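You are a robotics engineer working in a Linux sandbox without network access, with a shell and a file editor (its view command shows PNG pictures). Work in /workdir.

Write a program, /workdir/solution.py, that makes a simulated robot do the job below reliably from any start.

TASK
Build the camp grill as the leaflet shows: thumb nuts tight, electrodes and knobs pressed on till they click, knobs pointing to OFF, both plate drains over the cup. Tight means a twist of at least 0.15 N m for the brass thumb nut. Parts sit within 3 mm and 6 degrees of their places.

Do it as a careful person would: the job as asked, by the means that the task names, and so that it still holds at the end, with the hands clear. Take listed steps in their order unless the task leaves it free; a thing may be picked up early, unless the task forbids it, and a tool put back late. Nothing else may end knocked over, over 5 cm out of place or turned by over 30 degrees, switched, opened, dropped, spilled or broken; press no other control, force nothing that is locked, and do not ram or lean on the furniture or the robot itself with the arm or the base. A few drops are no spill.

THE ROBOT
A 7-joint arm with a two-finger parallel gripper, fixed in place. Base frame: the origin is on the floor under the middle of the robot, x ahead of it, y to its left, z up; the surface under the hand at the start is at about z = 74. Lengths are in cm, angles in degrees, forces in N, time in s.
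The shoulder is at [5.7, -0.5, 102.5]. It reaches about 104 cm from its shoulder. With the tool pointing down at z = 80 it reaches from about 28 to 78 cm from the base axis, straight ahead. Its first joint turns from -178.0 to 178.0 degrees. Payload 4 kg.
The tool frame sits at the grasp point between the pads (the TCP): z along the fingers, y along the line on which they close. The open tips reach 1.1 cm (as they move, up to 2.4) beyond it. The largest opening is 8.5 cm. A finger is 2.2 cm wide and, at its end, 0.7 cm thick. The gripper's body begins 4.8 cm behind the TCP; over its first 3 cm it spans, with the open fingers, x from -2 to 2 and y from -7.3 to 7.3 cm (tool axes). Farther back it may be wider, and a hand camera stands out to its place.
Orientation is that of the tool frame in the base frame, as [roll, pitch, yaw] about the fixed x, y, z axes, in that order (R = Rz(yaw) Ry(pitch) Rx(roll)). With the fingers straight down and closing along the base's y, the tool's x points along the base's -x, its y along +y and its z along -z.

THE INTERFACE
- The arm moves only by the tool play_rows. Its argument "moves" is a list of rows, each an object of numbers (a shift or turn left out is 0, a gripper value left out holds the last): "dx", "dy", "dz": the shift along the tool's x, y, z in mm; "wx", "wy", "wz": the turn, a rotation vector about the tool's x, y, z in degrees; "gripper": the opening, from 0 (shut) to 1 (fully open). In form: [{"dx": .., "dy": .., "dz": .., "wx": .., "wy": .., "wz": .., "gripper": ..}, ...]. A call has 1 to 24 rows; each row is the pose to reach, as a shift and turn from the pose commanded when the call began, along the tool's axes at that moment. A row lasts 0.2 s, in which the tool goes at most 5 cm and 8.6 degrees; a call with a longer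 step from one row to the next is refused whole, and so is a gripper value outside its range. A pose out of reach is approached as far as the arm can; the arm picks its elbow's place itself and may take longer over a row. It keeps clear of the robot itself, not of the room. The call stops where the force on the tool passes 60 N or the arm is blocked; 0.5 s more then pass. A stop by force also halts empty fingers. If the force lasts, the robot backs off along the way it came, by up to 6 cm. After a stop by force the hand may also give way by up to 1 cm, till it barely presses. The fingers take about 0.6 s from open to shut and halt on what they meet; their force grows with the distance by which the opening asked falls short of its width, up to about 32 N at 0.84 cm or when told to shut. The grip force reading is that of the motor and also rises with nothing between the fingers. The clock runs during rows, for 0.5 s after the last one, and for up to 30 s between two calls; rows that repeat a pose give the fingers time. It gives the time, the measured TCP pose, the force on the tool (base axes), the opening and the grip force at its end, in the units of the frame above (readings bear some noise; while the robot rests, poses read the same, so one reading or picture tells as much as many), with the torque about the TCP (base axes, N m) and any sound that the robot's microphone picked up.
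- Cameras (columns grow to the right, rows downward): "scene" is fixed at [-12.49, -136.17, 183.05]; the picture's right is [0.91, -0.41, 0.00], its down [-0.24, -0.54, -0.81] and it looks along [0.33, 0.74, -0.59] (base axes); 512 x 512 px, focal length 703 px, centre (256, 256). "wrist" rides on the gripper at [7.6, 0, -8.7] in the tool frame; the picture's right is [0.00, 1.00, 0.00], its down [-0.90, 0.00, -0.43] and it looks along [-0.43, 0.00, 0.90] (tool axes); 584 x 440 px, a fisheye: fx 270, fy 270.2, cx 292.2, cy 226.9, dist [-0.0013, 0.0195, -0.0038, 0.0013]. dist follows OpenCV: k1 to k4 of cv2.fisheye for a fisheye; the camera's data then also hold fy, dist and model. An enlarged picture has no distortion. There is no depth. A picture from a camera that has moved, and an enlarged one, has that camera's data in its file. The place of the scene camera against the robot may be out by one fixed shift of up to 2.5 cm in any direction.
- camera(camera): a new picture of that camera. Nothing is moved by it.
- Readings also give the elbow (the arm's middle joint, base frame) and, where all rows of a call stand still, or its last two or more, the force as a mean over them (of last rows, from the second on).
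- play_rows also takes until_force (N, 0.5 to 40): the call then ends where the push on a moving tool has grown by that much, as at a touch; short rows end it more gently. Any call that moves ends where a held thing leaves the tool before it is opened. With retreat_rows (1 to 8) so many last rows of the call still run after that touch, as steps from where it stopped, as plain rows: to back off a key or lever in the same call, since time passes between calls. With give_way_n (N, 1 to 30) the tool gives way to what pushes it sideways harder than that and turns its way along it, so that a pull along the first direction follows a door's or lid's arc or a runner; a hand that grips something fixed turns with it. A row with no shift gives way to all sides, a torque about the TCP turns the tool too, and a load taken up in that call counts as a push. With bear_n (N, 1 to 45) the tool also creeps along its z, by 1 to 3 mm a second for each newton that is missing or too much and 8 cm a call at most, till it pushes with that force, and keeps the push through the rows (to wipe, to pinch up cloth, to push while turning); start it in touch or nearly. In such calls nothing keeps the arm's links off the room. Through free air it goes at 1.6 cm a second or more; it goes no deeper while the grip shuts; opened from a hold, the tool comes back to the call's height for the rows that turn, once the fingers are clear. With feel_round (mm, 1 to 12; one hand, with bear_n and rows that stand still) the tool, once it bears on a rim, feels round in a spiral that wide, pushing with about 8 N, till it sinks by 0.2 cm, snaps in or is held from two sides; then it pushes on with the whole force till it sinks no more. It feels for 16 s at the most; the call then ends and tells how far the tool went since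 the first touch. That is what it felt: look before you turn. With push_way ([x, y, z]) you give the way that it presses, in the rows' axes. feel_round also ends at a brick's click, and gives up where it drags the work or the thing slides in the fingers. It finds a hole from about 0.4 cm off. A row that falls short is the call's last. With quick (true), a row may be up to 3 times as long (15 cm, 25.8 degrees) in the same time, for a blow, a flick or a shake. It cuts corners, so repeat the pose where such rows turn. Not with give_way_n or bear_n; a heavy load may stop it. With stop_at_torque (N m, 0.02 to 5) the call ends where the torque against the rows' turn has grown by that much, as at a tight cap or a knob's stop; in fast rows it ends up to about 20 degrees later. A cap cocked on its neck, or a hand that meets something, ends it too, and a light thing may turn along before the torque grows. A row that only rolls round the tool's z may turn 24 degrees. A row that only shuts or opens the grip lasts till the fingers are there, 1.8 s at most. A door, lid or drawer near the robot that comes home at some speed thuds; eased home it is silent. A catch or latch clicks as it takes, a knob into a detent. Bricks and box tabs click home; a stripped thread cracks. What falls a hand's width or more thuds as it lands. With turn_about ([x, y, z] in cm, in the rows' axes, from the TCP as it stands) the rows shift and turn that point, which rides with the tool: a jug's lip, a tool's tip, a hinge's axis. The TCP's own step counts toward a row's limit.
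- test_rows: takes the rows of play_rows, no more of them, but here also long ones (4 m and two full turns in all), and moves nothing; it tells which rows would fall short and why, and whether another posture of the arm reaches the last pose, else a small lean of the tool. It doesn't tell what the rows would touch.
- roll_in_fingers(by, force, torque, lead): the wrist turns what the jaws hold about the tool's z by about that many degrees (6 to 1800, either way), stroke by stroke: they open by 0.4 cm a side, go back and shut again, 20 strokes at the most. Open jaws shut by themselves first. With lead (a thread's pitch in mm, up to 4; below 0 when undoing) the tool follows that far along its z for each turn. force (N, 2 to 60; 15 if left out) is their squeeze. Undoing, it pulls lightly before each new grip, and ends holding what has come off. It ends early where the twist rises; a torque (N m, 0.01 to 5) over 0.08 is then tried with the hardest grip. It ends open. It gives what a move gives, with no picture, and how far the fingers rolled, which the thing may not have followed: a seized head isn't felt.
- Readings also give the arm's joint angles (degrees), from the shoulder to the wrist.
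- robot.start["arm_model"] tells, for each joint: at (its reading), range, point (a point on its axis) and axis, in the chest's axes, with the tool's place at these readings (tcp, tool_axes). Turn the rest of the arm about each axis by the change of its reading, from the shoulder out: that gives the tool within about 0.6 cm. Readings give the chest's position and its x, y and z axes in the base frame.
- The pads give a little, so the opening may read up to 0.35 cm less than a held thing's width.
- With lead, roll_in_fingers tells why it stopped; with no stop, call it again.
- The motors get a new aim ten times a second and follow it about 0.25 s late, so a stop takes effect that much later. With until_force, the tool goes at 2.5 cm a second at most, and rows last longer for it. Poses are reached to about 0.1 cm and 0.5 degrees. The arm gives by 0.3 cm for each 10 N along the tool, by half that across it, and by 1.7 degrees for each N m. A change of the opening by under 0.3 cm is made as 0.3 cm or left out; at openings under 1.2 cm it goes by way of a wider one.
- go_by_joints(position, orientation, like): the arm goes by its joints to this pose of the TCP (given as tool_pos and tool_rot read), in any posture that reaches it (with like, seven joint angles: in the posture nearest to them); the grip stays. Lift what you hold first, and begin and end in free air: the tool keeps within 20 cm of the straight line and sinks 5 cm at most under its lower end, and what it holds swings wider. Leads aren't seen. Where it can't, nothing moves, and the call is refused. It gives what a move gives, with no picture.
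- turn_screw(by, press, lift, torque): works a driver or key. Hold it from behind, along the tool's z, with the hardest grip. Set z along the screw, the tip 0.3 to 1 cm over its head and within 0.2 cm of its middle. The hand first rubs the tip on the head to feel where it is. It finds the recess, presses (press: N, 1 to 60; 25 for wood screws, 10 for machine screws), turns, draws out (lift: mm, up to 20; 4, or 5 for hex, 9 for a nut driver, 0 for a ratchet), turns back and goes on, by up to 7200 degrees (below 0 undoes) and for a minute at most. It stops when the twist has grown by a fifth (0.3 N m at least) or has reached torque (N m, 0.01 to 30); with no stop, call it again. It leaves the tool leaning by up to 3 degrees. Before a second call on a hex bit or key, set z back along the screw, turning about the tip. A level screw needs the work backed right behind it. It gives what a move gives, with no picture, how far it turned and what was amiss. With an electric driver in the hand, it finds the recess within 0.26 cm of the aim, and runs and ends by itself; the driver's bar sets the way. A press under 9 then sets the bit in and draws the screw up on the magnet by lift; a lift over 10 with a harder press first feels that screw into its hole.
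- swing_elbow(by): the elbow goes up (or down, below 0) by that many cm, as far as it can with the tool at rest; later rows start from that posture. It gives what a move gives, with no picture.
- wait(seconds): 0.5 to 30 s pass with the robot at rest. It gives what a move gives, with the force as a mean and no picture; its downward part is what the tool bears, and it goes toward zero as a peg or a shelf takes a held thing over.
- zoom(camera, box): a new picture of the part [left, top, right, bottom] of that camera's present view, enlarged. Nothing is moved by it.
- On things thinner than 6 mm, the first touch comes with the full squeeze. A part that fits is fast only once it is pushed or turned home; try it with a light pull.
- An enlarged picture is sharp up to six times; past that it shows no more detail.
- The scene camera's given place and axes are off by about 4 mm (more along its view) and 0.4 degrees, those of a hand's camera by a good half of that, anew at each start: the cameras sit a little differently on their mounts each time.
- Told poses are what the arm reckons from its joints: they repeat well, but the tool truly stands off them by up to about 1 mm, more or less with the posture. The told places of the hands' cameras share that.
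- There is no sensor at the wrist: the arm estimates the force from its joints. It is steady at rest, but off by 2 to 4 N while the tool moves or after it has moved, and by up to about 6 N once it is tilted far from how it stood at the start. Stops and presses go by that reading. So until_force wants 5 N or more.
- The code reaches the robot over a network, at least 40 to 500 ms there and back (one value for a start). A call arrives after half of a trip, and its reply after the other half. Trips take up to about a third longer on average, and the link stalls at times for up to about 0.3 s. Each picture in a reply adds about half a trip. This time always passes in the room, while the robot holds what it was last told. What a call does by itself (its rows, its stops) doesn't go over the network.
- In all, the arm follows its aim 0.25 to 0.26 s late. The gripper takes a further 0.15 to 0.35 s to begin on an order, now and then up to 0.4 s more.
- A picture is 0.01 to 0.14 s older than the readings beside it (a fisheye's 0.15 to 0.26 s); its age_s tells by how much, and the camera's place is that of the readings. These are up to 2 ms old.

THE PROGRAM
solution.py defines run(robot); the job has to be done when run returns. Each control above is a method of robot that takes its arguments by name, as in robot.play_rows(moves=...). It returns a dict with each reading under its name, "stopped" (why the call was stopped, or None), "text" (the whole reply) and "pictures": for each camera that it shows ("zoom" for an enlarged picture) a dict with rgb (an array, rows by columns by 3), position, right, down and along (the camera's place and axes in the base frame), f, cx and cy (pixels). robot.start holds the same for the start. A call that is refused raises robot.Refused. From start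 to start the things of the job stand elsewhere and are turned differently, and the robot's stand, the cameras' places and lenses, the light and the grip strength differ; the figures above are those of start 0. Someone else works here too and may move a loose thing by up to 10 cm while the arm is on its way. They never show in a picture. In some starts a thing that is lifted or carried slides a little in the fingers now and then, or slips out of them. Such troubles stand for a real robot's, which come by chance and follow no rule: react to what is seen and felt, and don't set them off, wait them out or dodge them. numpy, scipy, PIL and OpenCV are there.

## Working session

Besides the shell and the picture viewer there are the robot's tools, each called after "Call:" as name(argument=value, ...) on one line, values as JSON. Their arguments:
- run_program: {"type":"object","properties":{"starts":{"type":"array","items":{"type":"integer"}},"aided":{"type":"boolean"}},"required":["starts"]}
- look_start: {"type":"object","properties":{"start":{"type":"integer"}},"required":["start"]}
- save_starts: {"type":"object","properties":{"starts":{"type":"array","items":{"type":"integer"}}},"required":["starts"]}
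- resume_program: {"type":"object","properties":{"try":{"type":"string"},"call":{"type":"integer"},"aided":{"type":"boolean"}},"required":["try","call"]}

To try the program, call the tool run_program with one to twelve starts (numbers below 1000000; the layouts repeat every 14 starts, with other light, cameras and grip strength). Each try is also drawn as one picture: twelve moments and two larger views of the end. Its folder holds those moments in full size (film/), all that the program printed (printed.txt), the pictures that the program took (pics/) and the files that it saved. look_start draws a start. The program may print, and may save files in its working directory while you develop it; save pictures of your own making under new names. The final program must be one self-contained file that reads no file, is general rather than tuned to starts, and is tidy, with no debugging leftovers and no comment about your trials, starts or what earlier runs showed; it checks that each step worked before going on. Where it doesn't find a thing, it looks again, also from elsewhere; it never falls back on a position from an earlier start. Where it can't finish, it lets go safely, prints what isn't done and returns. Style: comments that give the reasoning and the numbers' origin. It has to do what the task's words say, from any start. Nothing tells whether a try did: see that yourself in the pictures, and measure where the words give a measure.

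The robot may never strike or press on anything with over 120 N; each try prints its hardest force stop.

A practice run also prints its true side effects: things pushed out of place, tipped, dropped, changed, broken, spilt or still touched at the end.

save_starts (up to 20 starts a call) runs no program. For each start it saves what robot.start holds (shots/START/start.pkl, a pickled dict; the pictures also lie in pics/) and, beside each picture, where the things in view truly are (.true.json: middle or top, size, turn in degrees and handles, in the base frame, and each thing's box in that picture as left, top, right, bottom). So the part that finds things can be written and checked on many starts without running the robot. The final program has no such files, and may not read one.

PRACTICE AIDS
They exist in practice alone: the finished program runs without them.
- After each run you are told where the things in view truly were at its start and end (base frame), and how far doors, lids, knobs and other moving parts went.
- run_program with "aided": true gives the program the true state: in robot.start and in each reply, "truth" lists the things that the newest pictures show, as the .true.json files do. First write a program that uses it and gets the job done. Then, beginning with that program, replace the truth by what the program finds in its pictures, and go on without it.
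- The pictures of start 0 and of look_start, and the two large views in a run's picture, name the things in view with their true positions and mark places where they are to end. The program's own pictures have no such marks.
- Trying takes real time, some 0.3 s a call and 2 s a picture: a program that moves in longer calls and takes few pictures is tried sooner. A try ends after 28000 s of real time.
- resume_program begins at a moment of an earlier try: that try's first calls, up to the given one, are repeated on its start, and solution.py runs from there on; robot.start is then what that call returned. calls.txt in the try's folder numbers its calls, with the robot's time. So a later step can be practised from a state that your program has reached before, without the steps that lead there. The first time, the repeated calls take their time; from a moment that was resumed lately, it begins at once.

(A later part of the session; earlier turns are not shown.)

```bash
cd /workdir && cat src/g_search.py src/h_fallen.py
```

```text
# ---------------------------------------------------------------- finding a fallen part, however it lies

def sphere(count):
    """Evenly spread directions, a golden angle apart."""
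    z, turn = 1 - (2 * np.arange(count) + 1) / count, 2.39996 * np.arange(count)
    return np.c_[np.sqrt(1 - z * z) * np.cos(turn), np.sqrt(1 - z * z) * np.sin(turn), z]


def lattice(step, *halves):
    return step * np.array(list(itertools.product(*(np.arange(-round(half / step), round(half / step) + 1) for half in halves))))


ASPECTS, SLANTS, SAMPLES = sphere(300), 12, 48
CHANCE = 0.25  # the share of a wrong outline that happens to lie on edges
# Only its ports tell a burner's top from its underside.
PORT_SPOTS = np.array([apply(T, 0.02 * EZ) for T in PORTS])
CLOSE_SIGNS = {**SIGNS, 'burner': [('hole', PORT_SPOTS), ('~hole', PORT_SPOTS * (1, 1, -1))], 'electrode': []}


@functools.lru_cache(16)
def aspects(kind):
    """For each of the ASPECTS: some points on the edges that show from there, their tangents, and the edges' whole length."""
    shape, samples, lengths = SHAPES[kind], [], []
    for direction in ASPECTS:
        eye = shape.middle + direction * (14 + shape.radius)
        index = shape.facing(eye)
        index = index[~shape.hides(shape.points[index], eye)]
        length = np.cumsum(shape.weights[index] * np.linalg.norm(np.cross(shape.tangents[index], direction), axis=1))
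        samples.append(index[np.searchsorted(length, (np.arange(SAMPLES) + 0.5) / SAMPLES * length[-1])])
        lengths.append(length[-1] * shape.spacing)
    return (shape.points - shape.middle).astype(np.float32)[samples], shape.tangents.astype(np.float32)[samples], np.float32(lengths)


class Traces:
    """The edges of an enlarged picture that no known thing explains, with the distance to the nearest one of each slant."""

    def __init__(self, picture, world, kind):
        self.picture, self.kind = picture, kind
        gx, gy = picture.slopes
        rows, columns = np.indices(gx.shape[:2])
        picture.colours = colours_of(picture, rows >= 0, world.wood)
        # Grain and shadows are put down: an edge counts in full only next to the part's own colour.
        own = cv2.dilate(cv2.blur(picture.colours['brass' if kind == 'nut' else 'neutral'], (3, 3)), np.ones((7, 7)))
        weight = 20 * np.maximum(own, 0.4 * (kind != 'nut'))[..., None]
        self.found = cv2.Canny((gx * weight).astype(np.int16), (gy * weight).astype(np.int16), 20 * 1.6, 20 * 3.2, L2gradient=True) > 0
        self.found &= world.on_table(picture.on_level(np.stack([columns, rows], -1), world.level), 4)
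        for shape, T, _ in picture.blockers[:1] + [(thing.shape, thing.pose, 0) for thing in world.all('leaflet')]:
            self.found &= ~covered_by(picture, shape, T, 5)
        self.slant = SLANTS * (0.5 + np.arctan2(2 * (gx * gy).sum(2), (gx * gx - gy * gy).sum(2)) / (2 * np.pi))
        for thing in world.things:
            picture.blockers[1:] = [(other.shape, other.pose, -0.02) for other in world.things if other is not thing]
            self.found &= ~self.along(Edges(thing.shape, thing.pose, picture, 0, 9999), thing.shape.spacing, 0.2)
        picture.blockers[1:] = [(other.shape, other.pose, 0.03) for other in world.things]
        self.distance = np.array([cv2.distanceTransform((~self.found | (np.abs(wrap(self.slant - k, SLANTS)) > 1.3)).astype(np.uint8),
                                                        cv2.DIST_L2, 3) for k in range(SLANTS)])
        self.distance[:, [0, -1]] = self.distance[:, :, [0, -1]] = 999

    def along(self, edges, spacing, width, chosen=True):
        """A mask of the pixels that lie on a band along one of the chosen model edges and share its slant."""
        bands, tangents = np.zeros((SLANTS, *self.slant.shape), np.uint8), edges.across[:, ::-1] * (-1, 1)
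        ends = np.rint(edges.pixels[:, None] + 0.6 * spacing * edges.scale * np.stack([tangents, -tangents], 1)).astype(np.int32)
        slants = SLANTS * np.arctan2(tangents[:, 1], tangents[:, 0]) / np.pi
        for k, band in enumerate(bands):
            cv2.polylines(band, ends[chosen & (np.abs(wrap(slants - k, SLANTS)) < 2)], False, 1, int(2.5 + width * edges.scale))
        return np.take_along_axis(bands, np.rint(self.slant).astype(int)[None] % SLANTS, 0)[0] > 0

    def scale(self, points):
        return self.picture.focal[0] / apply(inv(self.picture.pose), points)[..., 2].clip(3)

    def amount(self, points, radius):
        """The length of the edges within a radius of each point."""
        total, scales = cv2.integral(self.found.astype(np.uint8)), self.scale(points)
        (x0, y0), (x1, y1) = ((self.picture.pixel(points) + s * scales[:, None] * radius).clip(0, self.found.shape[::-1]).astype(int).T
                              for s in (-1, 1))
        return (total[y1, x1] - total[y0, x1] - total[y1, x0] + total[y0, x0]) / scales

    def outlines(self, turns, middles):
        """For many poses at once: the slants, rows and columns of points on the part's edges, and the length of those."""
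        (points, tangents, lengths), picture = aspects(self.kind), self.picture
        axes = picture.pose[:3, :3]
        aspect = (((picture.eye - middles)[..., None, :] @ turns)[:, 0] @ ASPECTS.T).argmax(1)
        to_camera = np.float32(turns.transpose(0, 2, 1) @ axes)
        q, t = points[aspect] @ to_camera + np.float32((middles - picture.eye) @ axes)[..., None, :], tangents[aspect] @ to_camera
        u, v = (q[..., i] / q[..., 2].clip(1) for i in (0, 1))
        slants = np.rint(SLANTS / np.pi * np.arctan2(t[..., 1] - v * t[..., 2], t[..., 0] - u * t[..., 2])).astype(int) % SLANTS
        return slants, picture.centre[1] + picture.focal[1] * v, picture.centre[0] + picture.focal[0] * u, lengths[aspect]

    def match(self, turns, middles, blur):
        slants, *places, lengths = self.outlines(turns, middles)
        rows, columns = ((place + 0.5).clip(0, size - 1).astype(int) for place, size in zip(places, self.found.shape))
        return (np.maximum(0, 1 - self.distance[slants, rows, columns] / (1.5 + blur * self.scale(middles[:, None]))).mean(1) - CHANCE) * lengths

    def match_round(self, turns, anchor, shifts, step):
        """The same for each turn at each of some shifts from an anchor; these are small enough to only slide the outline about."""
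        cell = step * self.scale(anchor)
        moves = np.rint((self.picture.pixel(anchor + shifts) - self.picture.pixel(anchor)) / cell).astype(int).clip(-15, 15)
        half = np.abs(moves).max()
        rows, columns = (np.arange(0, size - 0.5, cell).round().astype(int) for size in self.found.shape)
        maps = (5.4 * (1 - self.distance[:, rows][:, :, columns] / (1.5 + 1.3 * cell))).clip(0).astype(np.uint8)  # 48 fives fit a byte
        windows = np.lib.stride_tricks.sliding_window_view(np.pad(maps, [(0, 0)] + [(2 * half + 1,) * 2] * 2), (2 * half + 1,) * 2, (1, 2))
        slants, *places, lengths = self.outlines(turns, anchor)
        rows, columns = ((place / cell + half + 1.5).clip(0, size - 1).astype(int) for place, size in zip(places, windows.shape[1:]))
        total = windows[slants, rows, columns].sum(1, dtype=np.uint8)[:, moves[:, 1] + half, moves[:, 0] + half]
        return (total / np.float32(5 * SAMPLES) - CHANCE) * lengths[:, None]

    def evidence(self, T):
        """The edges that the part explains in this pose, less a share of those that it lacks, against the usual length of its edges."""
        shape = SHAPES[self.kind]
        edges = Edges(shape, T, self.picture, 0, 9999)
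        explained = (self.found & self.along(edges, shape.spacing, 0.06, edges.support() > 0.35)).sum() / edges.scale
        return (explained - 0.3 * shape.spacing * edges.weights @ (1 - edges.support())) / aspects(self.kind)[2].mean()


def anchors(traces, relief, radius, spacing, middle, span):
    """The points of a lattice, on or just over the relief, round which the pictures show most unexplained edges."""
    points = np.array([(*(middle[:2] + xy), relief.level + z) for xy in lattice(spacing, span, span)
                       for z in np.arange(0.3 + 0.35 * spacing, 12, 0.7 * spacing)])
    disc = np.concatenate([circle(0, 0, 0, share * (radius + 0.35 * spacing), 12) for share in (0, 0.5, 1)])
    points = points[[relief.above(point + disc, 1.6) < min(radius, 6) + 0.35 * spacing for point in points]]
    amount = np.mean([np.sqrt(np.minimum(trace.amount(points, radius + 0.3 * spacing) / radius, 12)) for trace in traces], axis=0)
    best = np.argsort(-amount)[:60]
    return points[best[amount[best] > 1]]


def distinct(scores, turns, middles, radius, apart, most):
    """The best few of many poses that differ from each other."""
    spots = middles[:, None] + turns.transpose(0, 2, 1)[:, 1:] * radius * [[0.4], [0.7]]
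    free, chosen = np.ones(len(scores), bool), []
    while free.any() and len(chosen) < most:
        chosen.append(np.flatnonzero(free)[scores[free].argmax()])
        free &= np.linalg.norm(spots - spots[chosen[-1]], axis=2).max(1) > apart
    return turns[chosen], middles[chosen]


def search(kind, pictures, world, middle, span):
    """Things of a kind within `span` of a point, as (evidence, thing), the best first.

    Turns 15 degrees apart are tried on a lattice about as coarse; the best are jiggled uphill with ever less blur, and then fitted.
    """
    shape, rng = SHAPES[kind], np.random.default_rng(0)
    traces = [Traces(picture, world, kind) for picture in pictures]
    step = min(0.14 * shape.radius, 1.0)
    spacing = min(11 * step, 7)
    shifts = lattice(step, spacing / 2, spacing / 2, 0.35 * spacing)
    turns = np.array([align(EZ, up) @ rot(EZ, spin) for up in sphere(170) for spin in np.arange(0, 360 / TWINS.get(kind, 1), 15)])
    tried = []
    for anchor in anchors(traces, world.relief(), shape.radius, spacing, middle, span):
        scores = sum(trace.match_round(turns, anchor, shifts, step) for trace in traces)
        best = np.argsort(-scores.max(1))[:150]
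        tried.append((scores[best].max(1), turns[best], anchor + shifts[scores[best].argmax(1)]))
    if not tried:
        return []
    scores, turns, middles = (np.concatenate(x) for x in zip(*tried))
    for size, count in ((1, 300), (0.6, 150), (0.35, 60), (0.2, 30), (0.1, 15)):
        turns, middles = distinct(scores, turns, middles, shape.radius, 1.5 * step, count)
        for _ in range(4):
            jiggle = size * rng.normal(size=(len(turns), 20, 6)) * np.linspace(0, 1, 20)[:, None]
            turns = Rotation.from_rotvec(9 * jiggle[..., 3:].reshape(-1, 3), degrees=True).as_matrix() @ np.repeat(turns, 20, 0)
            middles = (middles[:, None] + 0.6 * step * jiggle[..., :3]).reshape(-1, 3)
            scores = sum(trace.match(turns, middles, 1.3 * step * size) for trace in traces)
            best = scores.reshape(-1, 20).argmax(1) + np.arange(0, len(turns), 20)
            scores, turns, middles = scores[best], turns[best], middles[best]

    def weighed(R, place):
        thing = Thing(kind, fit(shape, pose(R, place - R @ shape.middle), pictures, np.diag([0.3 * step] * 3 + [3] * 3))[0])
        signs = signs_shown(thing, pictures, CLOSE_SIGNS) / 0.6 ** len(CLOSE_SIGNS.get(kind, ()))  # hidden signs count as 1
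        return np.mean([trace.evidence(thing.pose) for trace in traces]) * np.sqrt(signs), thing

    found = [weighed(*guess) for guess in zip(*distinct(scores, turns, middles, shape.radius, 2 * step, 7))]
    # Most parts look much the same after a half turn about one of their axes.
    best = max(found, key=lambda x: x[0])[1]
    found += [weighed(best.pose[:3, :3] @ rot(axis, 180), best.middle) for axis in np.eye(3)]
    return sorted(found, key=lambda x: -x[0])


# ---------------------------------------------------------------- setting a fallen part right

def across(point, width, axis=EZ, step=10):
    """Pinches on a round part, all about its axis."""
    return [(point, rot(axis, turn) @ EX, width, 0) for turn in range(0, 180, step)]


# Where a part can be pinched, however it lies: the middle between the pads, the closing line, the width, and a cost.
PINCHES = {
    'nut': across((0, 0, 1.35), 2.27, step=30) + [((0, 0, 1.0), EZ, 2.0, 1)],
    'knob': across((0, 0, 0.5), 3.82) + [((0, 0, 2.25), EX, 1.14, 1), ((0, 0, 1.375), EZ, 2.75, 1)],
    'electrode': across((0, 0, 0.85), 1.3) + [((0, 0, 0.35), EZ, 3.3, 3)],
    'burner': [(*pinch[:3], abs(y + 0.9) / 2) for y in (-0.9, -3.5, 1.8, -6) for pinch in across((0, y, 0), 1.8, EY)],
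    'tent': [pinch for y in (0, -2, 2, -3.8, 3.8) for pinch in [((0, y, 0.6), EX, 4.82, abs(y) / 2)] +
             [((s * 2.31, y, 0.4), EX, 0.2, 3 + abs(y) / 2) for s in (-1, 1)] + [((s * 1.2, y, 1.51), (s * 0.41, 0, 0.91), 0.2, 3) for s in (-1, 1)]],
    'cup': [((0, 0, z), axis, width, abs(z - 1.8)) for z in (1.8, 2.6, 1.0) for axis, width in ((EX, 5.6), (EY, 3.8))] +
           [(s * half * axis + 2.8 * EZ, axis, 0.28, 2) for s in (-1, 1) for axis, half in ((EX, 2.66), (EY, 1.76))],
    **{kind: [((x, 0, 4), EZ, 8.0, abs(x)) for x in (0, -1.5, 1.5, -3, 3)] for kind in GUARDS},
}
# The ways in which a part can rest: one of its axes and that axis's angle from upright; by how many degrees it may be off when it is
# let go; and how many more moves it then takes till it lies as it came. The hand turns a part by little over a quarter turn in one move.
RESTS = {
    'nut': [(EZ, 0, 10, 0), (EZ, 90, 15, 1), (EZ, 180, 20, 2)],
    'knob': [(EZ, 0, 35, 0), (EZ, 135, 15, 1.2), (EZ, 90, 8, 1), (EZ, 180, 8, 2)],
    'electrode': [(EZ, 90, 25, 0)],
    'burner': [(EZ, 0, 12, 0), (EY, 0, 1.5, 1), (EY, 90, 10, 2)],
    'tent': [(EZ, 0, 25, 0), (EY, 0, 2.5, 1), (-EY, 0, 2.5, 1), (EZ, 157, 35, 2)],
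    'cup': [(EZ, 0, 15, 0), (EZ, 180, 15, 2)] + [(s * axis, 0, 15, 1) for s in (-1, 1) for axis in (EX, EY)],
}
ATTITUDES = np.array([rot(EX, roll) @ hand_down(0) @ rot(EY, lean) for roll in np.arange(-30, 31, 1.5) for lean in np.arange(-45, 61, 1.5)])
RUN_UP = 4.0  # the fingers come at a fallen part along their own length, from this far


class Pinch:
    """A grasp made to measure for a part as it lies."""

    def __init__(self, T, width, slack):
        self.pose, self.width, self.gap = T, width, round(min(width + slack, FULL_OPENING), 1)


def steadied(thing):
    """A small part's tilt is seen only to some 6 degrees; so one that is that near to a way of resting is taken to rest so."""
    T = thing.pose
    for axis, tilt, _, _ in RESTS[thing.kind] if thing.shape.radius < 4 else ():
        own = T[:3, :3] @ axis
        if 0 < abs(angle(own, EZ) - tilt) < 8:
            T = turned(T, rot(np.cross(own, EZ), angle(own, EZ) - tilt), thing.middle)
    # An electrode is round, so any side of it may be taken for its top.
    return T @ flat_pose(0, 0, 0, heading(T[2]) + 90) if thing.kind == 'electrode' else T


def pinches(world, model, relief, thing):
    """Each way to take a part as it lies, as (cost, pinch), with the pads as far onto it as there is room for."""
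    whole, found = world.relief(), []
    fits = sorted(itertools.product((0.9, 0.6, 0.3, 0.1), (0, -0.5, 0.5), (0.9, 0.5)), key=lambda x: 2 * abs(x[1]) - 3 * x[0] - 3 * x[2])

    def clear(tool, gap):
        points = np.r_[finger_cloud(gap), WRIST_CLOUD]
        return whole.room(shifted(tool, -RUN_UP * tool[:3, 2]), gap) is not None and \
            all(thing.shape.gap(apply(inv(thing.pose) @ tool, points - back * EZ)).min() > 0.12 for back in (0, 1.3, 2.6))

    for (point, axis, width, extra), side in itertools.product(PINCHES.get(thing.kind, ()), (-1, 1)):
        y = side * thing.pose[:3, :3] @ unit(axis)
        down = unit(y[2] * y - EZ)
        for z in [rot(y, lean) @ down for lean in np.arange(-45, 61, 7.5)] if abs(y[2]) < 0.8 else ():
            R = np.c_[np.cross(y, z), y, z]
            for depth, aside, slack in fits if model.ease(pose(R, thing.middle - tip(width) * z)) > 0 else ():
                tool = pose(R, apply(thing.pose, point) + R @ (aside, 0, depth - tip(width)))
                pinch = Pinch(inv(thing.pose) @ tool, width, slack)
                if relief.above(apply(tool, finger_cloud(round(width, 1))), 0.0) > 0.03 and relief.room(tool, pinch.gap) is not None:
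                    if clear(tool, pinch.gap):
                        cost = extra + 2 * abs(aside) + 3 * (1.8 - depth - slack) + 6 * abs(y[2]) + angle(z, -EZ) / 30
                        found.append((cost + effort(model, relief, tool, pinch.gap), pinch))
                        break
    return sorted((x for x in found if np.isfinite(x[0])), key=lambda x: x[0])


@functools.lru_cache(16)
def hand_depths(opening):
    """How far the hand needs room under the TCP in each of the ATTITUDES."""
    return np.maximum(0.1 - (finger_cloud(opening) @ ATTITUDES[:, 2].T).min(0), 2.1 - (WRIST_CLOUD @ ATTITUDES[:, 2].T).min(0))


def best_rest(thing, pinch):
    """How a part that is held so is best set down: the cost, and its pose over the origin. It may have to fall the last 1 cm."""
    ups = ATTITUDES[:, 2] @ pinch.pose[:3, :3].T
    depths = -((thing.shape.corners - pinch.pose[:3, 3]) @ ups.T).min(0)
    fall = (hand_depths(pinch.gap) - depths).clip(0)
    costs = np.full(len(ups), np.inf)
    for axis, tilt, play, moves in RESTS[thing.kind]:
        off = np.abs(np.degrees(np.arccos((ups @ axis).clip(-1, 1))) - tilt) / play
        costs = np.minimum(costs, np.where((off < 1) & (fall < 1), 12 * moves + 4 * off + 4 * fall + 3 * (1 + ATTITUDES[:, 2, 2]), np.inf))
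    i = costs.argmin()
    T = pose(ATTITUDES[i], (depths[i] + fall[i]) * EZ) @ inv(pinch.pose)
    return costs[i], shifted(T, -apply(T, thing.shape.middle) * (1, 1, 0))


def ledges(world, model, relief, guard):
    """A guard is fitted by its faces. For that, one that lies flat is laid over a corner of the plates, with its top edge jutting out."""
    found = []
    for side, (y, inward), slant in itertools.product((-1, 1), ((-6.0, 1), (11.4, -1)), (0, 20, 40)):
        T = world.box.pose @ flat_pose(side * 14.2, y + 1.1 * inward, RIM_TOP + 2.05, -side * (90 + inward * slant)) @ pose(rot(EX, -90), -4 * EY)
        taken = holds(model, relief, guard.kind, T, fallen=True)
        if 0 in taken and relief.above(apply(T, thing_cloud(guard.kind)), 0.4) > -0.2:
            found += [(taken[0][0], T @ half) for half in HALF_TURNS]
    return found


def righting(world, model, thing):
    """The cheapest move that gets a fallen part out of where it is and nearer to lying as it came, if there is any."""
    relief = world.relief(thing)
    taken = pinches(world, model, relief, thing)
    if thing.kind in GUARDS:
        options = [(cost + more, pinch, [T]) for more, T in ledges(world, model, relief, thing) for cost, pinch in taken[:12]]
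    else:
        spots = [flat_pose(*spot, yaw) for spot in bare_spots(world, model, relief, thing) for yaw in range(0, 360, 30)]
        options = [(cost + more, pinch, [spot @ T for spot in spots]) for cost, pinch in taken for more, T in [best_rest(thing, pinch)]]
    best = np.inf, None
    for cost, pinch, ends in sorted(options, key=lambda x: x[0]):
        for T in ends if cost < best[0] - 1 else ():
            if T[2, :3] @ pinch.pose[:3, 2] < -0.45:
                best = min(best, (cost + effort(model, relief, T @ pinch.pose, pinch.gap), Move(pinch, thing.pose, T, None)), key=lambda x: x[0])
    return best
```

```bash
cd /workdir && sed -n 1,300p src/i_job.py
```

```text
# ---------------------------------------------------------------- getting about, and looking

def calibrate(shape, T, pictures):
    """Finds the wrist camera's error on its mount, along with the pose of a shape seen with the hand turned several ways."""
    freedom = np.diag([0.3, 0.3, 0.3, 0, 0, 1])[[0, 1, 2, 5]]
    spread = np.r_[np.ones(4), [0.15] * 3, [0.2] * 3]  # the mount is off by some 2.5 mm and 0.25 degrees in all
    mount, so_far = np.eye(4), np.zeros(10)
    for width in (6, 4, 2.5, 1.6, 1.3, 1.3):
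        pivot = apply(T, shape.middle)
        found = [Edges(shape, T, picture, 0.5, 1500) for picture in pictures]
        jacobians = [np.c_[e.motion(pivot) @ freedom.T, -e.motion(e.picture.eye) @ in_axes(e.picture.pose, np.eye(6)).T] for e in found]
        step = settle(found, jacobians, spread, 0 * spread, so_far, (width, width, 0.8 * width, 0.8 * width))
        so_far += step
        T, mount = moved(T, step[:4] @ freedom, pivot), mount @ moved(np.eye(4), step[4:], np.zeros(3))
        for picture in pictures:
            picture.mount = mount
    return T, mount


def around(points, margin):
    """The corners of an upright box round these points."""
    points = np.reshape(points, (-1, 3))
    return np.array(list(itertools.product(*zip(points.min(0) - margin, points.max(0) + margin))))


TABLE = 74.0  # the table's height as told, used until it is measured
WHOLE_TABLE = (-40, -100), (120, 110)
# What a part may be mistaken for from afar: itself with its ends swapped, or a burner on the table for one in its cradle.
DOUBLES = {'electrode': [turned(np.eye(4), rot(EY, 180), 0.9 * EZ)], 'knob': [flat_pose(0, 0, 0, 180)],
           'burner': [pose(rot(EX, 4 * s), 0.58 * s * EZ) for s in (-1, 1)]}


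class Scout:
    """Moves the hand about the table, with or without a load, and keeps the picture of the world up to date."""

    def __init__(self, robot):
        self.arm = Arm(robot)
        self.model = self.arm.model
        self.world = None
        self.held = self.in_hand = None  # the part in the fingers, and its pose in the tool's frame

    def load(self):
        return np.zeros((0, 3)) if self.held is None else apply(self.in_hand, thing_cloud(self.held.kind))

    def hover(self, T, opening, least=HOVER):
        """The pose over T at which the hand and its load are 1.5 cm clear of all that is below."""
        points = np.r_[WRIST_CLOUD, finger_cloud(round(opening, 1)), self.load()]
        return shifted(T, EZ * max(least, min(14, 1.6 - self.world.relief(self.held).above(apply(T, points), 1.6))))

    def in_reach(self, T):
        """T itself, or else the nearest pose at its height that the arm can take."""
        outward = towards(heading(T[:3, 3] - self.model.column))
        poses = [shifted(T, by * outward) for by in sorted(range(-12, 7), key=abs)]
        return next((other for other in poses if self.model.ease(other) > 0), T)

    def travel(self, T, opening=None):
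        path = route(self.model, self.world.relief(self.held), self.arm.pose, self.in_reach(T), max(self.arm.width, opening or 0), self.load())
        self.arm.follow(path, 1.0 if self.held is None else 0.5, opening)
        self.arm.raise_elbow()

    def rise(self, least):
        """Straight up till the hand is clear, as far as the arm reaches."""
        poses = [between(self.arm.pose, self.hover(self.arm.pose, self.arm.width, least), t) for t in np.linspace(1, 0, 15)]
        self.arm.go(next((T for T in poses if self.model.ease(T) > -5), poses[-1]), 0.4, strict=False)

    def swing(self, polar):
        """A move by the joints, high over all that stands on the table; a wide one is split, as it has to stay near a straight line."""
        here = self.model.polar(self.arm.pose)
        for v in np.linspace(here, polar, int(abs(polar[0] - here[0]) / 70) + 2)[1:]:
            for further in (0, 7, 14):  # with the elbow further ahead there is more room round the robot's own stand
                try:
                    self.arm.reset(self.model.from_polar(v + (0, further, 0, 0, 0, 0)))
                    break
                except self.arm.robot.Refused as refusal:
                    log('refused', v, further, refusal)
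                    continue

    def stand_by(self):
        """To a high pose with the elbow well ahead; with the elbow over the shoulder, rows of poses can wind the first joint to its stop."""
        self.swing([self.model.polar(self.arm.pose)[0], 48, TABLE + 30, 0, 0, 0])

    def locate(self, thing, T, pictures, freedom, pivot=None):
        """Fits a thing to fresh pictures, minding that the hand and the things near it hide some of it."""
        if self.held:
            self.held.pose = self.arm.pose @ self.in_hand
        others = [(other.shape, other.pose, 0.03) for other in self.world.things
                  if other is not thing and np.linalg.norm((other.middle - T[:3, 3])[:2]) < 15 + other.shape.radius]
        for picture in pictures:
            picture.blockers[1:] = others
        return fit(thing.shape, T, pictures, freedom, pivot)

    def locate_widening(self, thing, T, pictures, freedoms, pivot=None):
        """Tries the wider of two freedoms only where the narrow one fits poorly; in a good fit half or more of the edges show."""
        narrow = self.locate(thing, T, pictures, freedoms[0], pivot)
        wide = self.locate(thing, T, pictures, freedoms[1], pivot) if narrow[1] < 0.45 else narrow
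        return wide if wide[1] > narrow[1] + 0.06 else narrow

    def pictures_of(self, thing):
        """A close picture from where the hand is. A guard is edge on from there, so a second one is taken from its side."""
        pictures = [self.arm.look(around(thing.corners, 0.8))]
        if 'guard' in thing.kind:
            side = thing.pose[:3, 1] * np.sign(thing.pose[:2, 1] @ (self.model.column - thing.middle)[:2])
            self.travel(self.hover(shifted(self.arm.pose, 7 * side * [1, 1, 0]), self.arm.width, 0))
            pictures.append(self.arm.look(around(thing.corners, 0.8)))
        return pictures

    def sweep(self, middle):
        """Eight pictures in a fan round this bearing, by turns of the near and of the far half of the table."""
        pictures = []
        for i, bearing in enumerate(np.linspace(-63, 63, 8) * (1 if self.model.polar(self.arm.pose)[0] < middle else -1)):
            self.swing([middle + bearing, *((38, TABLE + 33, 0, 0), (52, TABLE + 33, 0, -25))[i % 2], 0])
            pictures.append(self.arm.look())
        return pictures

    def survey(self):
        """Finds the box, calibrates the camera on it, and lists the kit."""
        arm, start = self.arm, self.arm.robot.start
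        pictures = [Picture(data) for data in start['pictures'].values()]
        first = Overview(pictures, *WHOLE_TABLE, TABLE, wood_colour(pictures[:1])).candidates('box', 1)
        here = self.model.polar(arm.pose)
        middle = heading(first[0][1][:3, 3] - self.model.column) if first else here[0]
        self.swing([here[0], 42, TABLE + 36, 0, 0, 70 * np.sign(start['joint angles'][6])])
        pictures = []
        for bearing in (middle, middle + 27, middle - 27):
            pictures += self.sweep(bearing)
            wood = wood_colour(pictures)
            score, box = (recognise(Overview(pictures, *WHOLE_TABLE, TABLE, wood), 'box', 1) or [(0, None)])[0]
            if score > LIKELY['box']:
                break
        else:
            raise Trouble('the fire box is not to be seen')
        box.pose = fit(box.shape, box.pose, best_views(pictures, box, 4), np.diag([0.4, 0.4, 0.8, 0, 0, 1])[[0, 1, 2, 5]])[0]
        self.calibrate(box)
        for picture in pictures:
            picture.mount = arm.mount
        overview = Overview(pictures, *WHOLE_TABLE, box.pose[2, 3], wood)
        self.world = World(box, wood, overview)
        self.world.take_stock(overview)
        self.stand_by()

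    def calibrate(self, box):
        arm, middle, pictures = self.arm, apply(box.pose, (0, 0, 5)), []
        bearing = heading(middle - self.model.column)
        for turn, lean in ((-120, 0), (0, -25), (120, 0), (0, 0)):
            R = rot(EZ, bearing) @ rot(EY, lean) @ hand_down(turn)
            eye = middle - (36 if lean else 33) * R @ rot(EY, -12) @ EZ  # 12 degrees off the tool's axis is the middle of the free view
            self.swing(self.model.polar(pose(R, eye - R @ arm.camera[:3, 3])))
            pictures.append(arm.look(box.corners))
        box.pose = fit(box.shape, box.pose, pictures, on_table(0.3, 1))[0]
        box.pose, arm.mount = calibrate(box.shape, box.pose, pictures)
        # The pads stand about 1 mm off the told pose, and it is they that have to meet the parts.
        arm.grip(3.0)
        pads = pads_shape(arm.width)
        picture = arm.look(apply(arm.pose, pads.corners))
        picture.blockers = []
        T, shown = fit(pads, arm.pose, [picture], np.diag([0.2, 0.2, 0.2, 0, 0, 0])[:3], keep=lambda p: (p[:, 0] > 0.6) | (abs(p[:, 1]) < 1.75))
        if shown > 0.3:
            arm.offset, arm.aim = inv(arm.told) @ T, T
        log('mount', arm.mount[:3, 3], rotvec(arm.mount), 'pads', arm.offset[:3, 3], shown, 'box', box.pose[:3, 3], heading(box.pose[:3, 0]))

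    def views(self, point, span):
        """Three pictures of all within `span` of a point: from over it and from either side, and the closer the smaller the span."""
        bearing, reach = self.model.polar(pose(hand_down(0), point))[:2]
        radius, pictures = np.clip(reach - 7, 28, 62), []
        for side in (-1, 0, 1):
            T = self.model.from_polar([bearing + side * np.degrees((4 + 0.4 * span) / (radius + 7)), radius, point[2] + 5 + 0.9 * span, 0,
                                       -np.clip(1.2 * (reach - radius), 0, 40), 0])
            self.travel(self.hover(T, FULL_OPENING, 0), FULL_OPENING)
            pictures.append(self.arm.look(np.concatenate([circle(*point[:2], point[2] + z, span) for z in (-1, 2)])))
        return pictures

    def look_round(self, point):
        """Takes stock afresh within about 15 cm of a point, where things may have been moved or dropped."""
        world = self.world
        pictures = self.views(np.r_[point[:2], world.level + 1], 17)
        guards = world.loose(GUARDS)
        unsure = [thing for thing in world.loose(set(KIT) - {'leaflet', *GUARDS})
                  if np.linalg.norm((thing.middle - point)[:2]) < 13 and thing.middle[2] < world.level + 2.2]
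        unsure += guards if any(map(world.doubt, guards)) else []
        world.things = [thing for thing in world.things if thing not in unsure]
        world.take_stock(Overview(pictures, point - 22, point + 22, world.level, world.wood))
        # What is not seen again still has to be kept clear of, till two close looks have shown that it is gone.
        for thing in unsure:
            if world.lacks(thing.kind) and world.doubt(thing) < 2 and \
                    all(np.linalg.norm(thing.middle - other.middle) > 2 for other in world.all(thing.kind)):
                world.things.append(thing)

    def muster(self, kind):
        """Searches the whole table, from two more sets of places, while a part of this kind is missing."""
        world = self.world
        for aside in (9, -9):
            if world.lacks(kind):
                self.travel(self.model.from_polar([self.model.polar(self.arm.pose)[0], 46, TABLE + 33, 0, 0, 0]), FULL_OPENING)
                pictures = self.sweep(heading(world.box.middle - self.model.column) + aside)
                self.stand_by()
                world.take_stock(Overview(pictures, *WHOLE_TABLE, world.level, world.wood))
        if world.lacks(kind):
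            raise Trouble(f'a {kind} is not to be found')

    def inspect(self, thing):
        """Looks closely at a thing where it is thought to rest, and corrects its pose."""
        world, pictures = self.world, self.pictures_of(thing)
        freedom, starts = thing.freedom(0.35, 10 if thing.shape.radius < 3 else 2), [thing.pose]
        if thing.middle[2] < world.level + 1.8:
            doubles = [thing.pose @ T for T in DOUBLES.get(thing.kind, ())]
            starts += [T for T in doubles if 0.5 < apply(T, thing.shape.middle)[2] - world.level < 1.8]
        elif thing.kind in PEGS:
            freedom = np.r_[freedom, [(0, 0, 0.2, 0, 0, 0)]]
        T, shown = max((self.locate(thing, T, pictures, freedom) for T in starts), key=lambda x: x[1])
        log('inspect', thing.kind, (T - thing.pose)[:3, 3], rotvec(T @ inv(thing.pose)), shown)
        # A thing that has been found again in the same place is there, however faint its edges.
        if shown < (0.22 if world.doubt(thing) else 0.35):
            world.misses.append(thing.middle)
            raise Trouble(f'the {thing.kind} is not where it was')
        thing.pose = T
        # Wood on wood hardly shows from afar; but a burner that lies high tells where its cradle is, but for which of two notches.
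        if thing.kind == 'burner' and 1.2 < thing.middle[2] - world.level < 1.8 and not world.all('cradle'):
            cradle = Thing('cradle', flat_pose(*T[:2, 3], world.level, heading(T[:3, 0])))
            fits = [self.locate(cradle, cradle.pose @ flat_pose(x, -1.66, 0), pictures, on_table(0.15, 0.5)) for x in (-2.5, 2.5)]
            log('cradle', [(T[:2, 3], shown) for T, shown in fits])
            cradle.pose = max(fits, key=lambda x: x[1])[0]
            world.things.append(cradle)

    def sight(self, base, place, picture):
        """Measures the box or the block round a place on it, with the arm as it stands now; returns the place."""
        local = inv(base.pose) @ place
        spreads = (0.15, 0.15, 0.05, 0, 0, 0.15 if base.kind == 'box' else 1.5), (0.7, 0.7, 0.05, 0, 0, 2.5)
        T, shown = self.locate_widening(base, base.pose, [picture], [np.diag(x)[[0, 1, 2, 5]] for x in spreads], place[:3, 3])
        log('sight', (T @ local - place)[:3, 3], rotvec(inv(base.pose) @ T)[2], shown)
        if shown < 0.22:
            self.world.misses.append(base.middle)
            raise Trouble(f'the {base.kind} is not where it was')
        return T @ local


# ---------------------------------------------------------------- the job

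# For each part: how far over its place it first meets the box, and the most by which it may stand proud once it is in.
# Nuts rest on their thread, and electrodes and knobs on their catch; each limit lies half way to the lowest wrong landing.
SEATING = {'burner': (1.6, 0.35), 'nut': (1.2, 0.95), 'electrode': (1.3, 0.6), 'tent': (0.6, 0.3), 'knob': (1.4, 0.85), 'cup': (2.1, 0.6),
           'flat plate': (0.8, 0.4), 'ribbed plate': (0.8, 0.4), 'back guard': (2.0, 0.4), 'side guard': (2.0, 0.4)}
# The fits have about 1 mm of play a side, so aims 1.2 mm apart cannot all miss.
NUDGES = [(0, 0)] * 2 + [tuple(r * towards(a)[:2]) for r, turns in ((0.12, (90, 270, 0, 180)), (0.22, range(45, 405, 45))) for a in turns]
PEGS = ('nut', 'electrode', 'knob')
PITCH = 0.08  # of the studs' M5 thread
TRIES = 7
# How far a part may be turned in the fingers about the tool's axes (degrees): the pads fix two of the turns of most.
TWIST = {'burner': (1, 3, 0.7), 'nut': (1, 3, 6), 'flat plate': (4, 2, 0.5), 'ribbed plate': (4, 2, 0.5),
         'back guard': (0.4, 0.7, 0.4), 'side guard': (0.4, 0.7, 0.4)}


class Job(Scout):
    def __init__(self, robot):
        super().__init__(robot)
        self.move = None  # the move under way
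        self.target = None  # the part that it is for
        self.way_back = None  # the move that returns the rack to where it stood
        self.sag = 0.0

    # ---- taking

    def close_on(self, thing, grasp, aside=np.zeros(3)):
        """Comes down round a thing and grips it."""
        arm, T = self.arm, thing.pose @ grasp.pose
        self.travel(self.hover(shifted(T, aside), FULL_OPENING), grasp.gap)
        # A plate is too heavy for anything less than the whole height of its wall, so the pads go down till they touch.
        deeper = 0.4 if 'plate' in thing.kind else 0
        short = arm.touch(shifted(T, aside - deeper * EZ)) - deeper
        if aside.any() and short < 0.3:
            short = arm.touch(T)
        log('down', short, (arm.pose - T)[:3, 3])
        if short > 0.3:
            raise Trouble(f'the fingers met something on their way to the {thing.kind}')
        missed_by = (inv(arm.pose) @ T)[:3, 3] * (1, 0, 1)
        arm.grip(0)
        log('width', arm.width, arm.reply['gripper_force'])
        if abs(arm.width - grasp.width) > 0.2 + 0.1 * min(grasp.width, 2):
            raise Trouble(f'the fingers missed the {thing.kind}')
        arm.holding, self.held, self.in_hand, self.sag = arm.width, thing, shifted(inv(grasp.pose), missed_by), 0.0

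    def take(self, thing, goal):
        """Picks a thing up for the first move toward its goal."""
        seen_from = None
        for _ in range(3):
            moves = plan(self.world, self.model, thing, goal)[1]
            if not moves:
                raise Trouble(f'the hand cannot get at the {thing.kind}')
            self.move, thing.pose = moves[0], moves[0].start
            T = thing.pose @ self.move.grasp.pose
            if seen_from is not None and near(T, seen_from, 2, 20):
                break
            log('take', thing.kind, [GRASPS[thing.kind].index(m.grasp) for m in moves], self.model.polar(T), '->', self.model.polar(self.move.end @ self.move.grasp.pose))
            self.travel(self.hover(T, FULL_OPENING), FULL_OPENING)
            seen_from = T
            self.inspect(thing)
        self.close_on(thing, self.move.grasp)

    def lift(self):
```

```bash
cd /workdir && sed -n 300,560p src/i_job.py; cat src/z_run.py; cat probe_part.py
```

```text
    def lift(self):
        """Lifts the held part clear; returns False if it does not give to a light pull."""
        heavy = 'plate' in self.held.kind  # a plate weighs 5 N
        start = self.arm.aim
        if self.arm.touch(shifted(start, 1.5 * EZ), 14 if heavy else 8, 0.4) > 0.6:
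            self.arm.touch(start)
            return False
        self.rise(1.5)
        if heavy:
            self.weigh_up(self.arm.look(self.held_points()))
            self.rise(0)
        return True

    # ---- bringing

    def held_points(self):
        return apply(self.arm.pose @ self.in_hand, self.held.shape.corners)

    def weigh_up(self, picture, deeper=0.015):
        """Measures how the held part sits in the fingers: it may have slid along the pads, or turned between them."""
        thing, arm = self.held, self.arm
        pinch = np.array([0, 0, tip(arm.holding) - 0.8])
        if 'plate' in thing.kind:
            # A plate sags till its wall, 1.55 cm of which is in the grip, has wedged the pads apart.
            sag = np.degrees(max(0, arm.width - arm.holding) / 1.45)
            side = np.sign(apply(self.in_hand, thing.shape.middle)[1])
            self.in_hand, self.sag = turned(self.in_hand, rot(EX, side * (sag - self.sag)), pinch), sag
        # One picture tells depth only by size, to about 1 mm; the height at which the part was taken is better known.
        twist, lean = np.array(TWIST.get(thing.kind, (1, 3, 0.7))), np.hypot(*(self.move.start @ self.move.grasp.pose)[:2, 2])
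        spreads = [0.2, 0.04, deeper + 0.1 * lean, *twist], [0.6, 0.08, 0.4, *3 * twist]
        T, shown = self.locate_widening(thing, arm.pose @ self.in_hand, [picture], [in_axes(arm.pose, np.diag(x)) for x in spreads],
                                        apply(arm.pose, pinch))
        log('in hand', apply(inv(arm.pose) @ T @ inv(self.in_hand), pinch) - pinch, rotvec(inv(arm.pose) @ T @ inv(self.in_hand)), shown, self.sag)
        if shown > 0.25:
            self.in_hand = inv(arm.pose) @ T

    def tool_for(self, place, above=0.0):
        return shifted(place @ inv(self.in_hand), above * EZ)

    def let_go(self, aside=np.zeros(3)):
        arm, thing = self.arm, self.held
        thing.pose, self.held = arm.pose @ self.in_hand, None
        arm.grip(arm.width + self.move.grasp.gap - self.move.grasp.width)
        if aside.any():
            arm.go(shifted(arm.pose, aside), 0.2)
        self.rise(4)

    def seat(self, place, base):
        """Lowers the held part into its place; where it lands on a rim, it measures again and tries a little to one side."""
        arm, kind = self.arm, self.held.kind
        entry, proud = SEATING[kind]
        for attempt, nudge in enumerate(NUDGES):
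            arm.touch(self.tool_for(place, entry + 0.8), 8)
            picture = arm.look(around(np.r_[self.held_points(), apply(place, self.held.shape.corners)], 1.5))
            self.weigh_up(picture, 0.1 if attempt else 0.015)
            aim = self.sight(base, place, picture) @ flat_pose(*nudge, 0)
            arm.go(self.tool_for(aim, entry + 0.5), 0.2)
            log('aim', nudge, (arm.pose - self.tool_for(aim))[:3, 3], rotvec(arm.pose @ inv(self.tool_for(aim))))
            arm.clicked = False
            height = arm.touch(self.tool_for(aim, -0.5), 5, 0.25) - 0.5
            log('landed', height, (arm.pose - self.tool_for(aim))[:2, 3], brief(arm))
            # A small part is held right over its hole, so it stands the push with which the hand feels round for that.
            if kind in PEGS and proud < height < entry + 0.35:
                arm.play([arm.aim] * 2, bear_n=9, feel_round=3, push_way=(-arm.aim[2, :3]).tolist())
                log('felt', (arm.pose - self.tool_for(aim))[:3, 3], brief(arm), arm.reply['text'].splitlines()[-1])
                height = (arm.pose - self.tool_for(aim))[2, 3]
                aim = shifted(aim, (arm.pose - self.tool_for(aim))[:3, 3] * (1, 1, 0))
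            if height < proud and (height > -0.35 or base.kind == 'block'):
                return aim
            arm.go(shifted(arm.aim, (entry + 0.5 - height) * EZ), 0.2)
        raise Trouble(f'the {kind} does not go into its place')

    def press_home(self):
        """Presses ever harder till the catch is heard; push fits take up to 30 N."""
        arm = self.arm
        for force in (10, 15, 21, 30):
            if not arm.clicked:
                start = arm.aim
                if not arm.push(shifted(start, -1.6 * EZ), force, 0.12):
                    arm.go(start, 0.1)
                log('press', force, brief(arm))
        return arm.clicked

    def screw_on(self):
        """Runs the nut down in half turns till it is tight."""
        arm, nut = self.arm, self.held
        nut.pose, self.held = arm.pose @ self.in_hand, None
        centred = pose(hand_down(heading(arm.pose[:3, 0])), nut.pose[:3, 3] + (tip(2.1) + 0.95) * EZ)
        rolled = total = 0.0

        def roll(by, lead=0.0, **options):
            # Faster than 11 degrees a row, the last joint lags and the elbow swings out to make up for it.
            nonlocal rolled
            turns = np.linspace(0, by, int(abs(by) / 11) + 2)[1:]
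            rows = [arm.aim @ flat_pose(0, 0, lead * turn / 360, turn) for turn in turns]
            goal = centred @ flat_pose(0, 0, PITCH * total / 360, rolled + by)
            stopped = arm.play(rows + [goal] * 2 * (lead == 0), **options)['stopped']
            rolled += by + wrap(heading((inv(goal) @ arm.pose)[:3, 0]))
            return stopped

        def resists():
            # The twist reading is too rough for 0.15 N m. But the lobes wedge the pads apart only from 0.25 N m on,
            # even in a weak grip, and that shows plainly in the opening.
            widths = [arm.width]
            while len(widths) < 4 or (len(widths) < 9 and np.ptp(widths[-4:]) > 0.04):
                roll(8, PITCH)
                widths.append(arm.width)
                log('probe', brief(arm))
                if widths[-1] > min(widths) + 0.1:
                    return True
            return False

        while total < 3600:  # the thread has six turns
            arm.grip(3.2)
            roll(-60 * round((rolled + 75) / 60))  # back by whole lobes
            arm.grip(0)
            before = rolled
            stopped = roll(180, PITCH, stop_at_torque=0.25)
            log('stroke', total + rolled - before, brief(arm), arm.reply['joint angles'][2], (arm.pose - centred)[:3, 3])
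            if (stopped or total > 1700) and resists():
                log('tight', total + rolled - before)
                arm.grip(3.2)
                self.rise(4)
                return True
            total += rolled - before
            nut.pose[2, 3] = arm.pose[2, 3] - tip(2.1) - 0.95
        raise Trouble('the nut does not get tight')

    def bring(self):
        """Carries the held part to the end of its move and sets it down there, still holding it."""
        arm, (_, _, place, base) = self.arm, self.move
        self.travel(self.hover(self.tool_for(place), arm.width, 4))
        if base is None:
            arm.touch(self.tool_for(place, 1.2))
            self.weigh_up(arm.look(around(self.held_points(), 0.8)))
            arm.go(self.tool_for(place, 1.0), 0.2)
            arm.touch(self.tool_for(place, -0.15), 5, 0.25)
        else:
            self.move = self.move._replace(end=self.seat(place, base))

    def sits(self, thing):
        """Checks by eye that a part that was let go has stayed in its place."""
        self.travel(self.hover(self.arm.pose, FULL_OPENING, 0), FULL_OPENING)
        pictures = self.pictures_of(thing)
        goal = self.sight(self.world.box, self.move.end, pictures[0])
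        spread = np.diag([0.2, 0.2, 0.25, 3, 3, 2])
        thing.pose, shown = self.locate_widening(thing, goal, pictures, [spread, 3 * spread])
        log('check', thing.kind, (inv(goal) @ thing.pose)[:3, 3], rotvec(inv(goal) @ thing.pose), shown)
        if shown < 0.22:
            self.world.misses.append(thing.middle)
            raise Trouble(f'the {thing.kind} has not stayed in its place')
        return near(goal, thing.pose, 0.33, 5)

    def fit_part(self, thing, goal):
        """Brings a part into the grill, in as many moves as that takes, and fastens it."""
        for _ in range(6):
            self.take(thing, goal)
            # A part that is on its stud, socket or stem from an earlier try may be fast there already.
            fast = not self.lift()
            if not fast:
                self.bring()
            elif thing.kind not in PEGS or np.linalg.norm((thing.pose - goal)[:3, 3]) > 1.2:
                self.let_go()
                raise Trouble(f'the {thing.kind} is stuck')
            elif thing.kind == 'knob':  # it has left OFF, and its stem with it
                self.arm.go(self.tool_for(self.move.end), 0.1)
            place, base = self.move[2:]
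            if base is self.world.box and thing.kind == 'nut':
                done = self.screw_on()
            else:
                done = fast or base is self.world.box and (thing.kind not in PEGS or self.press_home())
                self.let_go()
            thing.pose = shifted(place, (base.pose[2, 3] + BLOCK_TOP - place[2, 3]) * EZ) if base and base.kind == 'block' else place
            if done and (thing.kind in ('nut', 'electrode') or self.sits(thing)):
                thing.placed = True
                return
        raise Trouble(f'the {thing.kind} will not stay in its place')

    # ---- the guards' rack

    def slide(self, rack, move):
        """Drags the rack over the table by a cheek, with the guards that stand in it."""
        self.move, rack.pose = move, move.start
        riders = [(guard, inv(rack.pose) @ guard.pose) for guard in self.world.loose(GUARDS)]
        self.travel(self.hover(rack.pose @ move.grasp.pose, FULL_OPENING), FULL_OPENING)
        self.inspect(rack)
        self.way_back = self.way_back or Move(move.grasp, None, rack.pose, None)
        back = -0.8 * rack.pose[:3, 1]  # the fingers come down short of the guard, which leans
        self.close_on(rack, move.grasp, back)
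        short = self.arm.touch(self.tool_for(move.end, 0.15), 15)
        log('slid', short, brief(self.arm))
        self.let_go(back)
        rack.pose[2, 3] = self.world.level
        for guard, T in riders:
            guard.pose = rack.pose @ T
        if short > 1.5:
            raise Trouble('the rack met something on its way')

    def return_rack(self):
        rack, (grasp, _, home, _) = self.world.all('rack')[0], self.way_back
        self.slide(rack, Move(grasp, min((rack.pose @ T for T in HALF_TURNS), key=lambda T: angle(T[:3, 0], home[:3, 0])), home, None))

    # ---- the steps, and what to do when one goes wrong

    def free_hand(self):
        """Returns a held part to where it was taken from, or else lowers it onto what is below; then backs off."""
        arm = self.arm
        if arm.holding:
            try:
                self.move = self.move._replace(end=self.move.start, base=None)
                self.lift()
                self.bring()
            except Trouble:
                if arm.holding:
                    arm.touch(shifted(arm.pose, (self.world.level - self.held_points()[:, 2].min()) * EZ))
        if arm.holding:
            self.let_go()
        if self.held:
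            self.world.things.remove(self.held)
            self.held = None
        arm.grip(max(arm.width + 0.9, 2.2))
        self.rise(HOVER)
        if abs(arm.reply['joint angles'][2]) > 50:
            self.rise(TABLE + 30 - arm.pose[2, 3])
            self.stand_by()

    def persist(self, action, *arguments):
        """Carries out an action; after a mishap it frees the hand, looks at the spot again and starts afresh."""
        for tries_left in reversed(range(TRIES)):
            self.target = None
            try:
                return action(*arguments)
            except (Trouble, self.arm.robot.Refused) as trouble:
                log('TROUBLE', trouble, brief(self.arm))
                if not tries_left:
                    raise
                spot = self.arm.pose[:3, 3] if self.held and not self.arm.holding else None
                self.free_hand()
                if spot is not None or self.target:
                    self.look_round(self.target.middle if spot is None else spot)

    def fill_one(self, places):
        """Fits a part to one of these places, and strikes that off."""
        world, kinds = self.world, dict(places)
        for kind in kinds:
            self.muster(kind)
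        pairs = pair_up(world, self.model, places)
        # A guard can only be drawn out straight up, so a rack beyond that reach is slid nearer.
        if pairs[-1][0] >= 99 and places[0][0] in GUARDS and world.all('rack'):
            self.target = rack = world.all('rack')[0]
            self.slide(rack, nearer_place(world, self.model, rack, world.loose(GUARDS)))
            pairs = pair_up(world, self.model, places)
        # Taking the easiest part first makes room for its neighbour; but only the first plate has both side walls free.
        _, self.target, i = pairs[-1] if 'flat plate' in kinds and pairs[-1][0] < 99 else pairs[0]
        self.fit_part(self.target, world.box.pose @ places[i][1])
        del places[i]


def run(robot):
    job, open_places = Job(robot), {step: list(places) for step, places in STEPS.items()}
    try:
        job.survey()
        for places in open_places.values():
            while places:
                job.persist(job.fill_one, places)
        if job.way_back:
            job.persist(job.return_rack)
        job.rise(12)
        print('The grill is built.')
    except (Trouble, robot.Refused) as trouble:
        print(f'Stopped, as {trouble}. Not done:', '; '.join(step for step, places in open_places.items() if places) or 'rack put back')
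        if job.world:
            job.free_hand()


# ---- dev harness
import pickle, traceback, time
class Proxy:
    def __init__(s,r): s.r=r; s.n=0; s.start=r.start; s.Refused=r.Refused
    def __getattr__(s,k):
        f=getattr(s.r,k)
        def g(**a):
            s.n+=1; r=f(**a)
            if k not in('zoom','camera'): open('replies.txt','a').write(f"[{s.n}] {k} {len(a.get('moves',()))} { {x:y for x,y in a.items() if x not in ('moves','position','like','orientation')} } {line(r)}\n")
            return r
        return g
P=None
def fmt(x):
    if isinstance(x,(float,np.floating)): return f'{x:.2f}'
    if isinstance(x,(tuple,list,np.ndarray)): return '('+' '.join(fmt(y) for y in x)+')'
    return str(x)
def log(*a):
    t=f'[{P.n}] '+' '.join(map(fmt,a)); open('log.txt','a').write(t+'\n')
    if a[0]=='TROUBLE': print(t[:90],flush=True)
def line(r):
    extra=[l[:110].replace('the force on the tool changed by as much as was asked; the commanded pose now lies on the row','F') for l in r['text'].split('\n') if not l.split(':')[0] in ('clock','tool_pos','tool_rot','ft_force','ft_torque','grip_width','gripper_force','joint angles','elbow','chest position','chest axes','mean force') and not l.startswith('joints allow')]
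    return ' '.join(map(fmt,(r['clock'],r['tool_pos'],r['tool_rot'],'F',r['ft_force'],'T',r['ft_torque'],'w',r['grip_width'],'J',np.round(r['joint angles']).astype(int),extra)))
def brief(arm):
    r=arm.reply; return ' '.join(map(fmt,('t',r['clock'],'z',r['tool_pos'][2],'F',r['ft_force'],'Tz',r['ft_torque'][2],'w',r['grip_width'],'heard'*('heard' in r['text']),'S'*bool(r['stopped']))))
_fit=fit; LAST={}
def fit(shape,T,pictures,*a,**k):
    r=_fit(shape,T,pictures,*a,**k)
    if len(pictures)<3 and all(p.dist is None for p in pictures):
        name=[n for n,s in SHAPES.items() if s is shape]
        for p in pictures:
            LAST[P.n]=LAST.get(P.n,0)+1
            if LAST[P.n]>8: continue
            im=(255*(p.rgb/255.)**.7).astype(np.uint8)[...,::-1].copy(); e=Edges(shape,r[0],p,0,5000,k.get('keep'))
            for (u,v),s in zip(e.pixels,e.support()): cv2.circle(im,(int(u*16),int(v*16)),12,(0,255,0) if s>.4 else (255,0,255),-1,cv2.LINE_AA,4)
            cv2.imwrite(f'o{P.n:04d}_{LAST[P.n]}_{(name+["x"])[0].replace(" ","")}.jpg',im)
    return r
_locate=Scout.locate
def locate(self,thing,T,pictures,freedom,pivot=None,*a,**k):
    r=_locate(self,thing,T,pictures,freedom,pivot,*a,**k)
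    names={id(s):n for n,s in SHAPES.items()}
    pickle.dump((P.n,thing.kind,T,freedom,pivot,r,self.arm.pose,self.arm.width,[(p.told,p.mount,[(names.get(id(s)),B,g) for s,B,g in p.blockers]) for p in pictures]),open('fits.pkl','ab'))
    return r
Scout.locate=locate
_run=run
def tolerant(robot):
    job=Job(robot); job.survey()
    for step,places in STEPS.items():
        places=list(places)
        while places:
            n=len(places)
            try: job.persist(job.fill_one,places)
            except (Trouble,robot.Refused) as e:
                print('GAVE UP',step,e); log('GAVE UP',step,str(e)); job.free_hand(); break
    if job.way_back: job.persist(job.return_rack)
    job.rise(12)
def run(robot):
    global P,TRIES
    P=Proxy(robot); t0=time.time()
    for i,k in list(enumerate(STEPS)):
        if ONLY and i+2 not in ONLY: del STEPS[k]
    if ONLY: TRIES=3
    try: (tolerant if ONLY else _run)(P)
    except Exception: traceback.print_exc()
    print('calls',P.n,'real',round(time.time()-t0),'cpu',round(time.process_time()))
```

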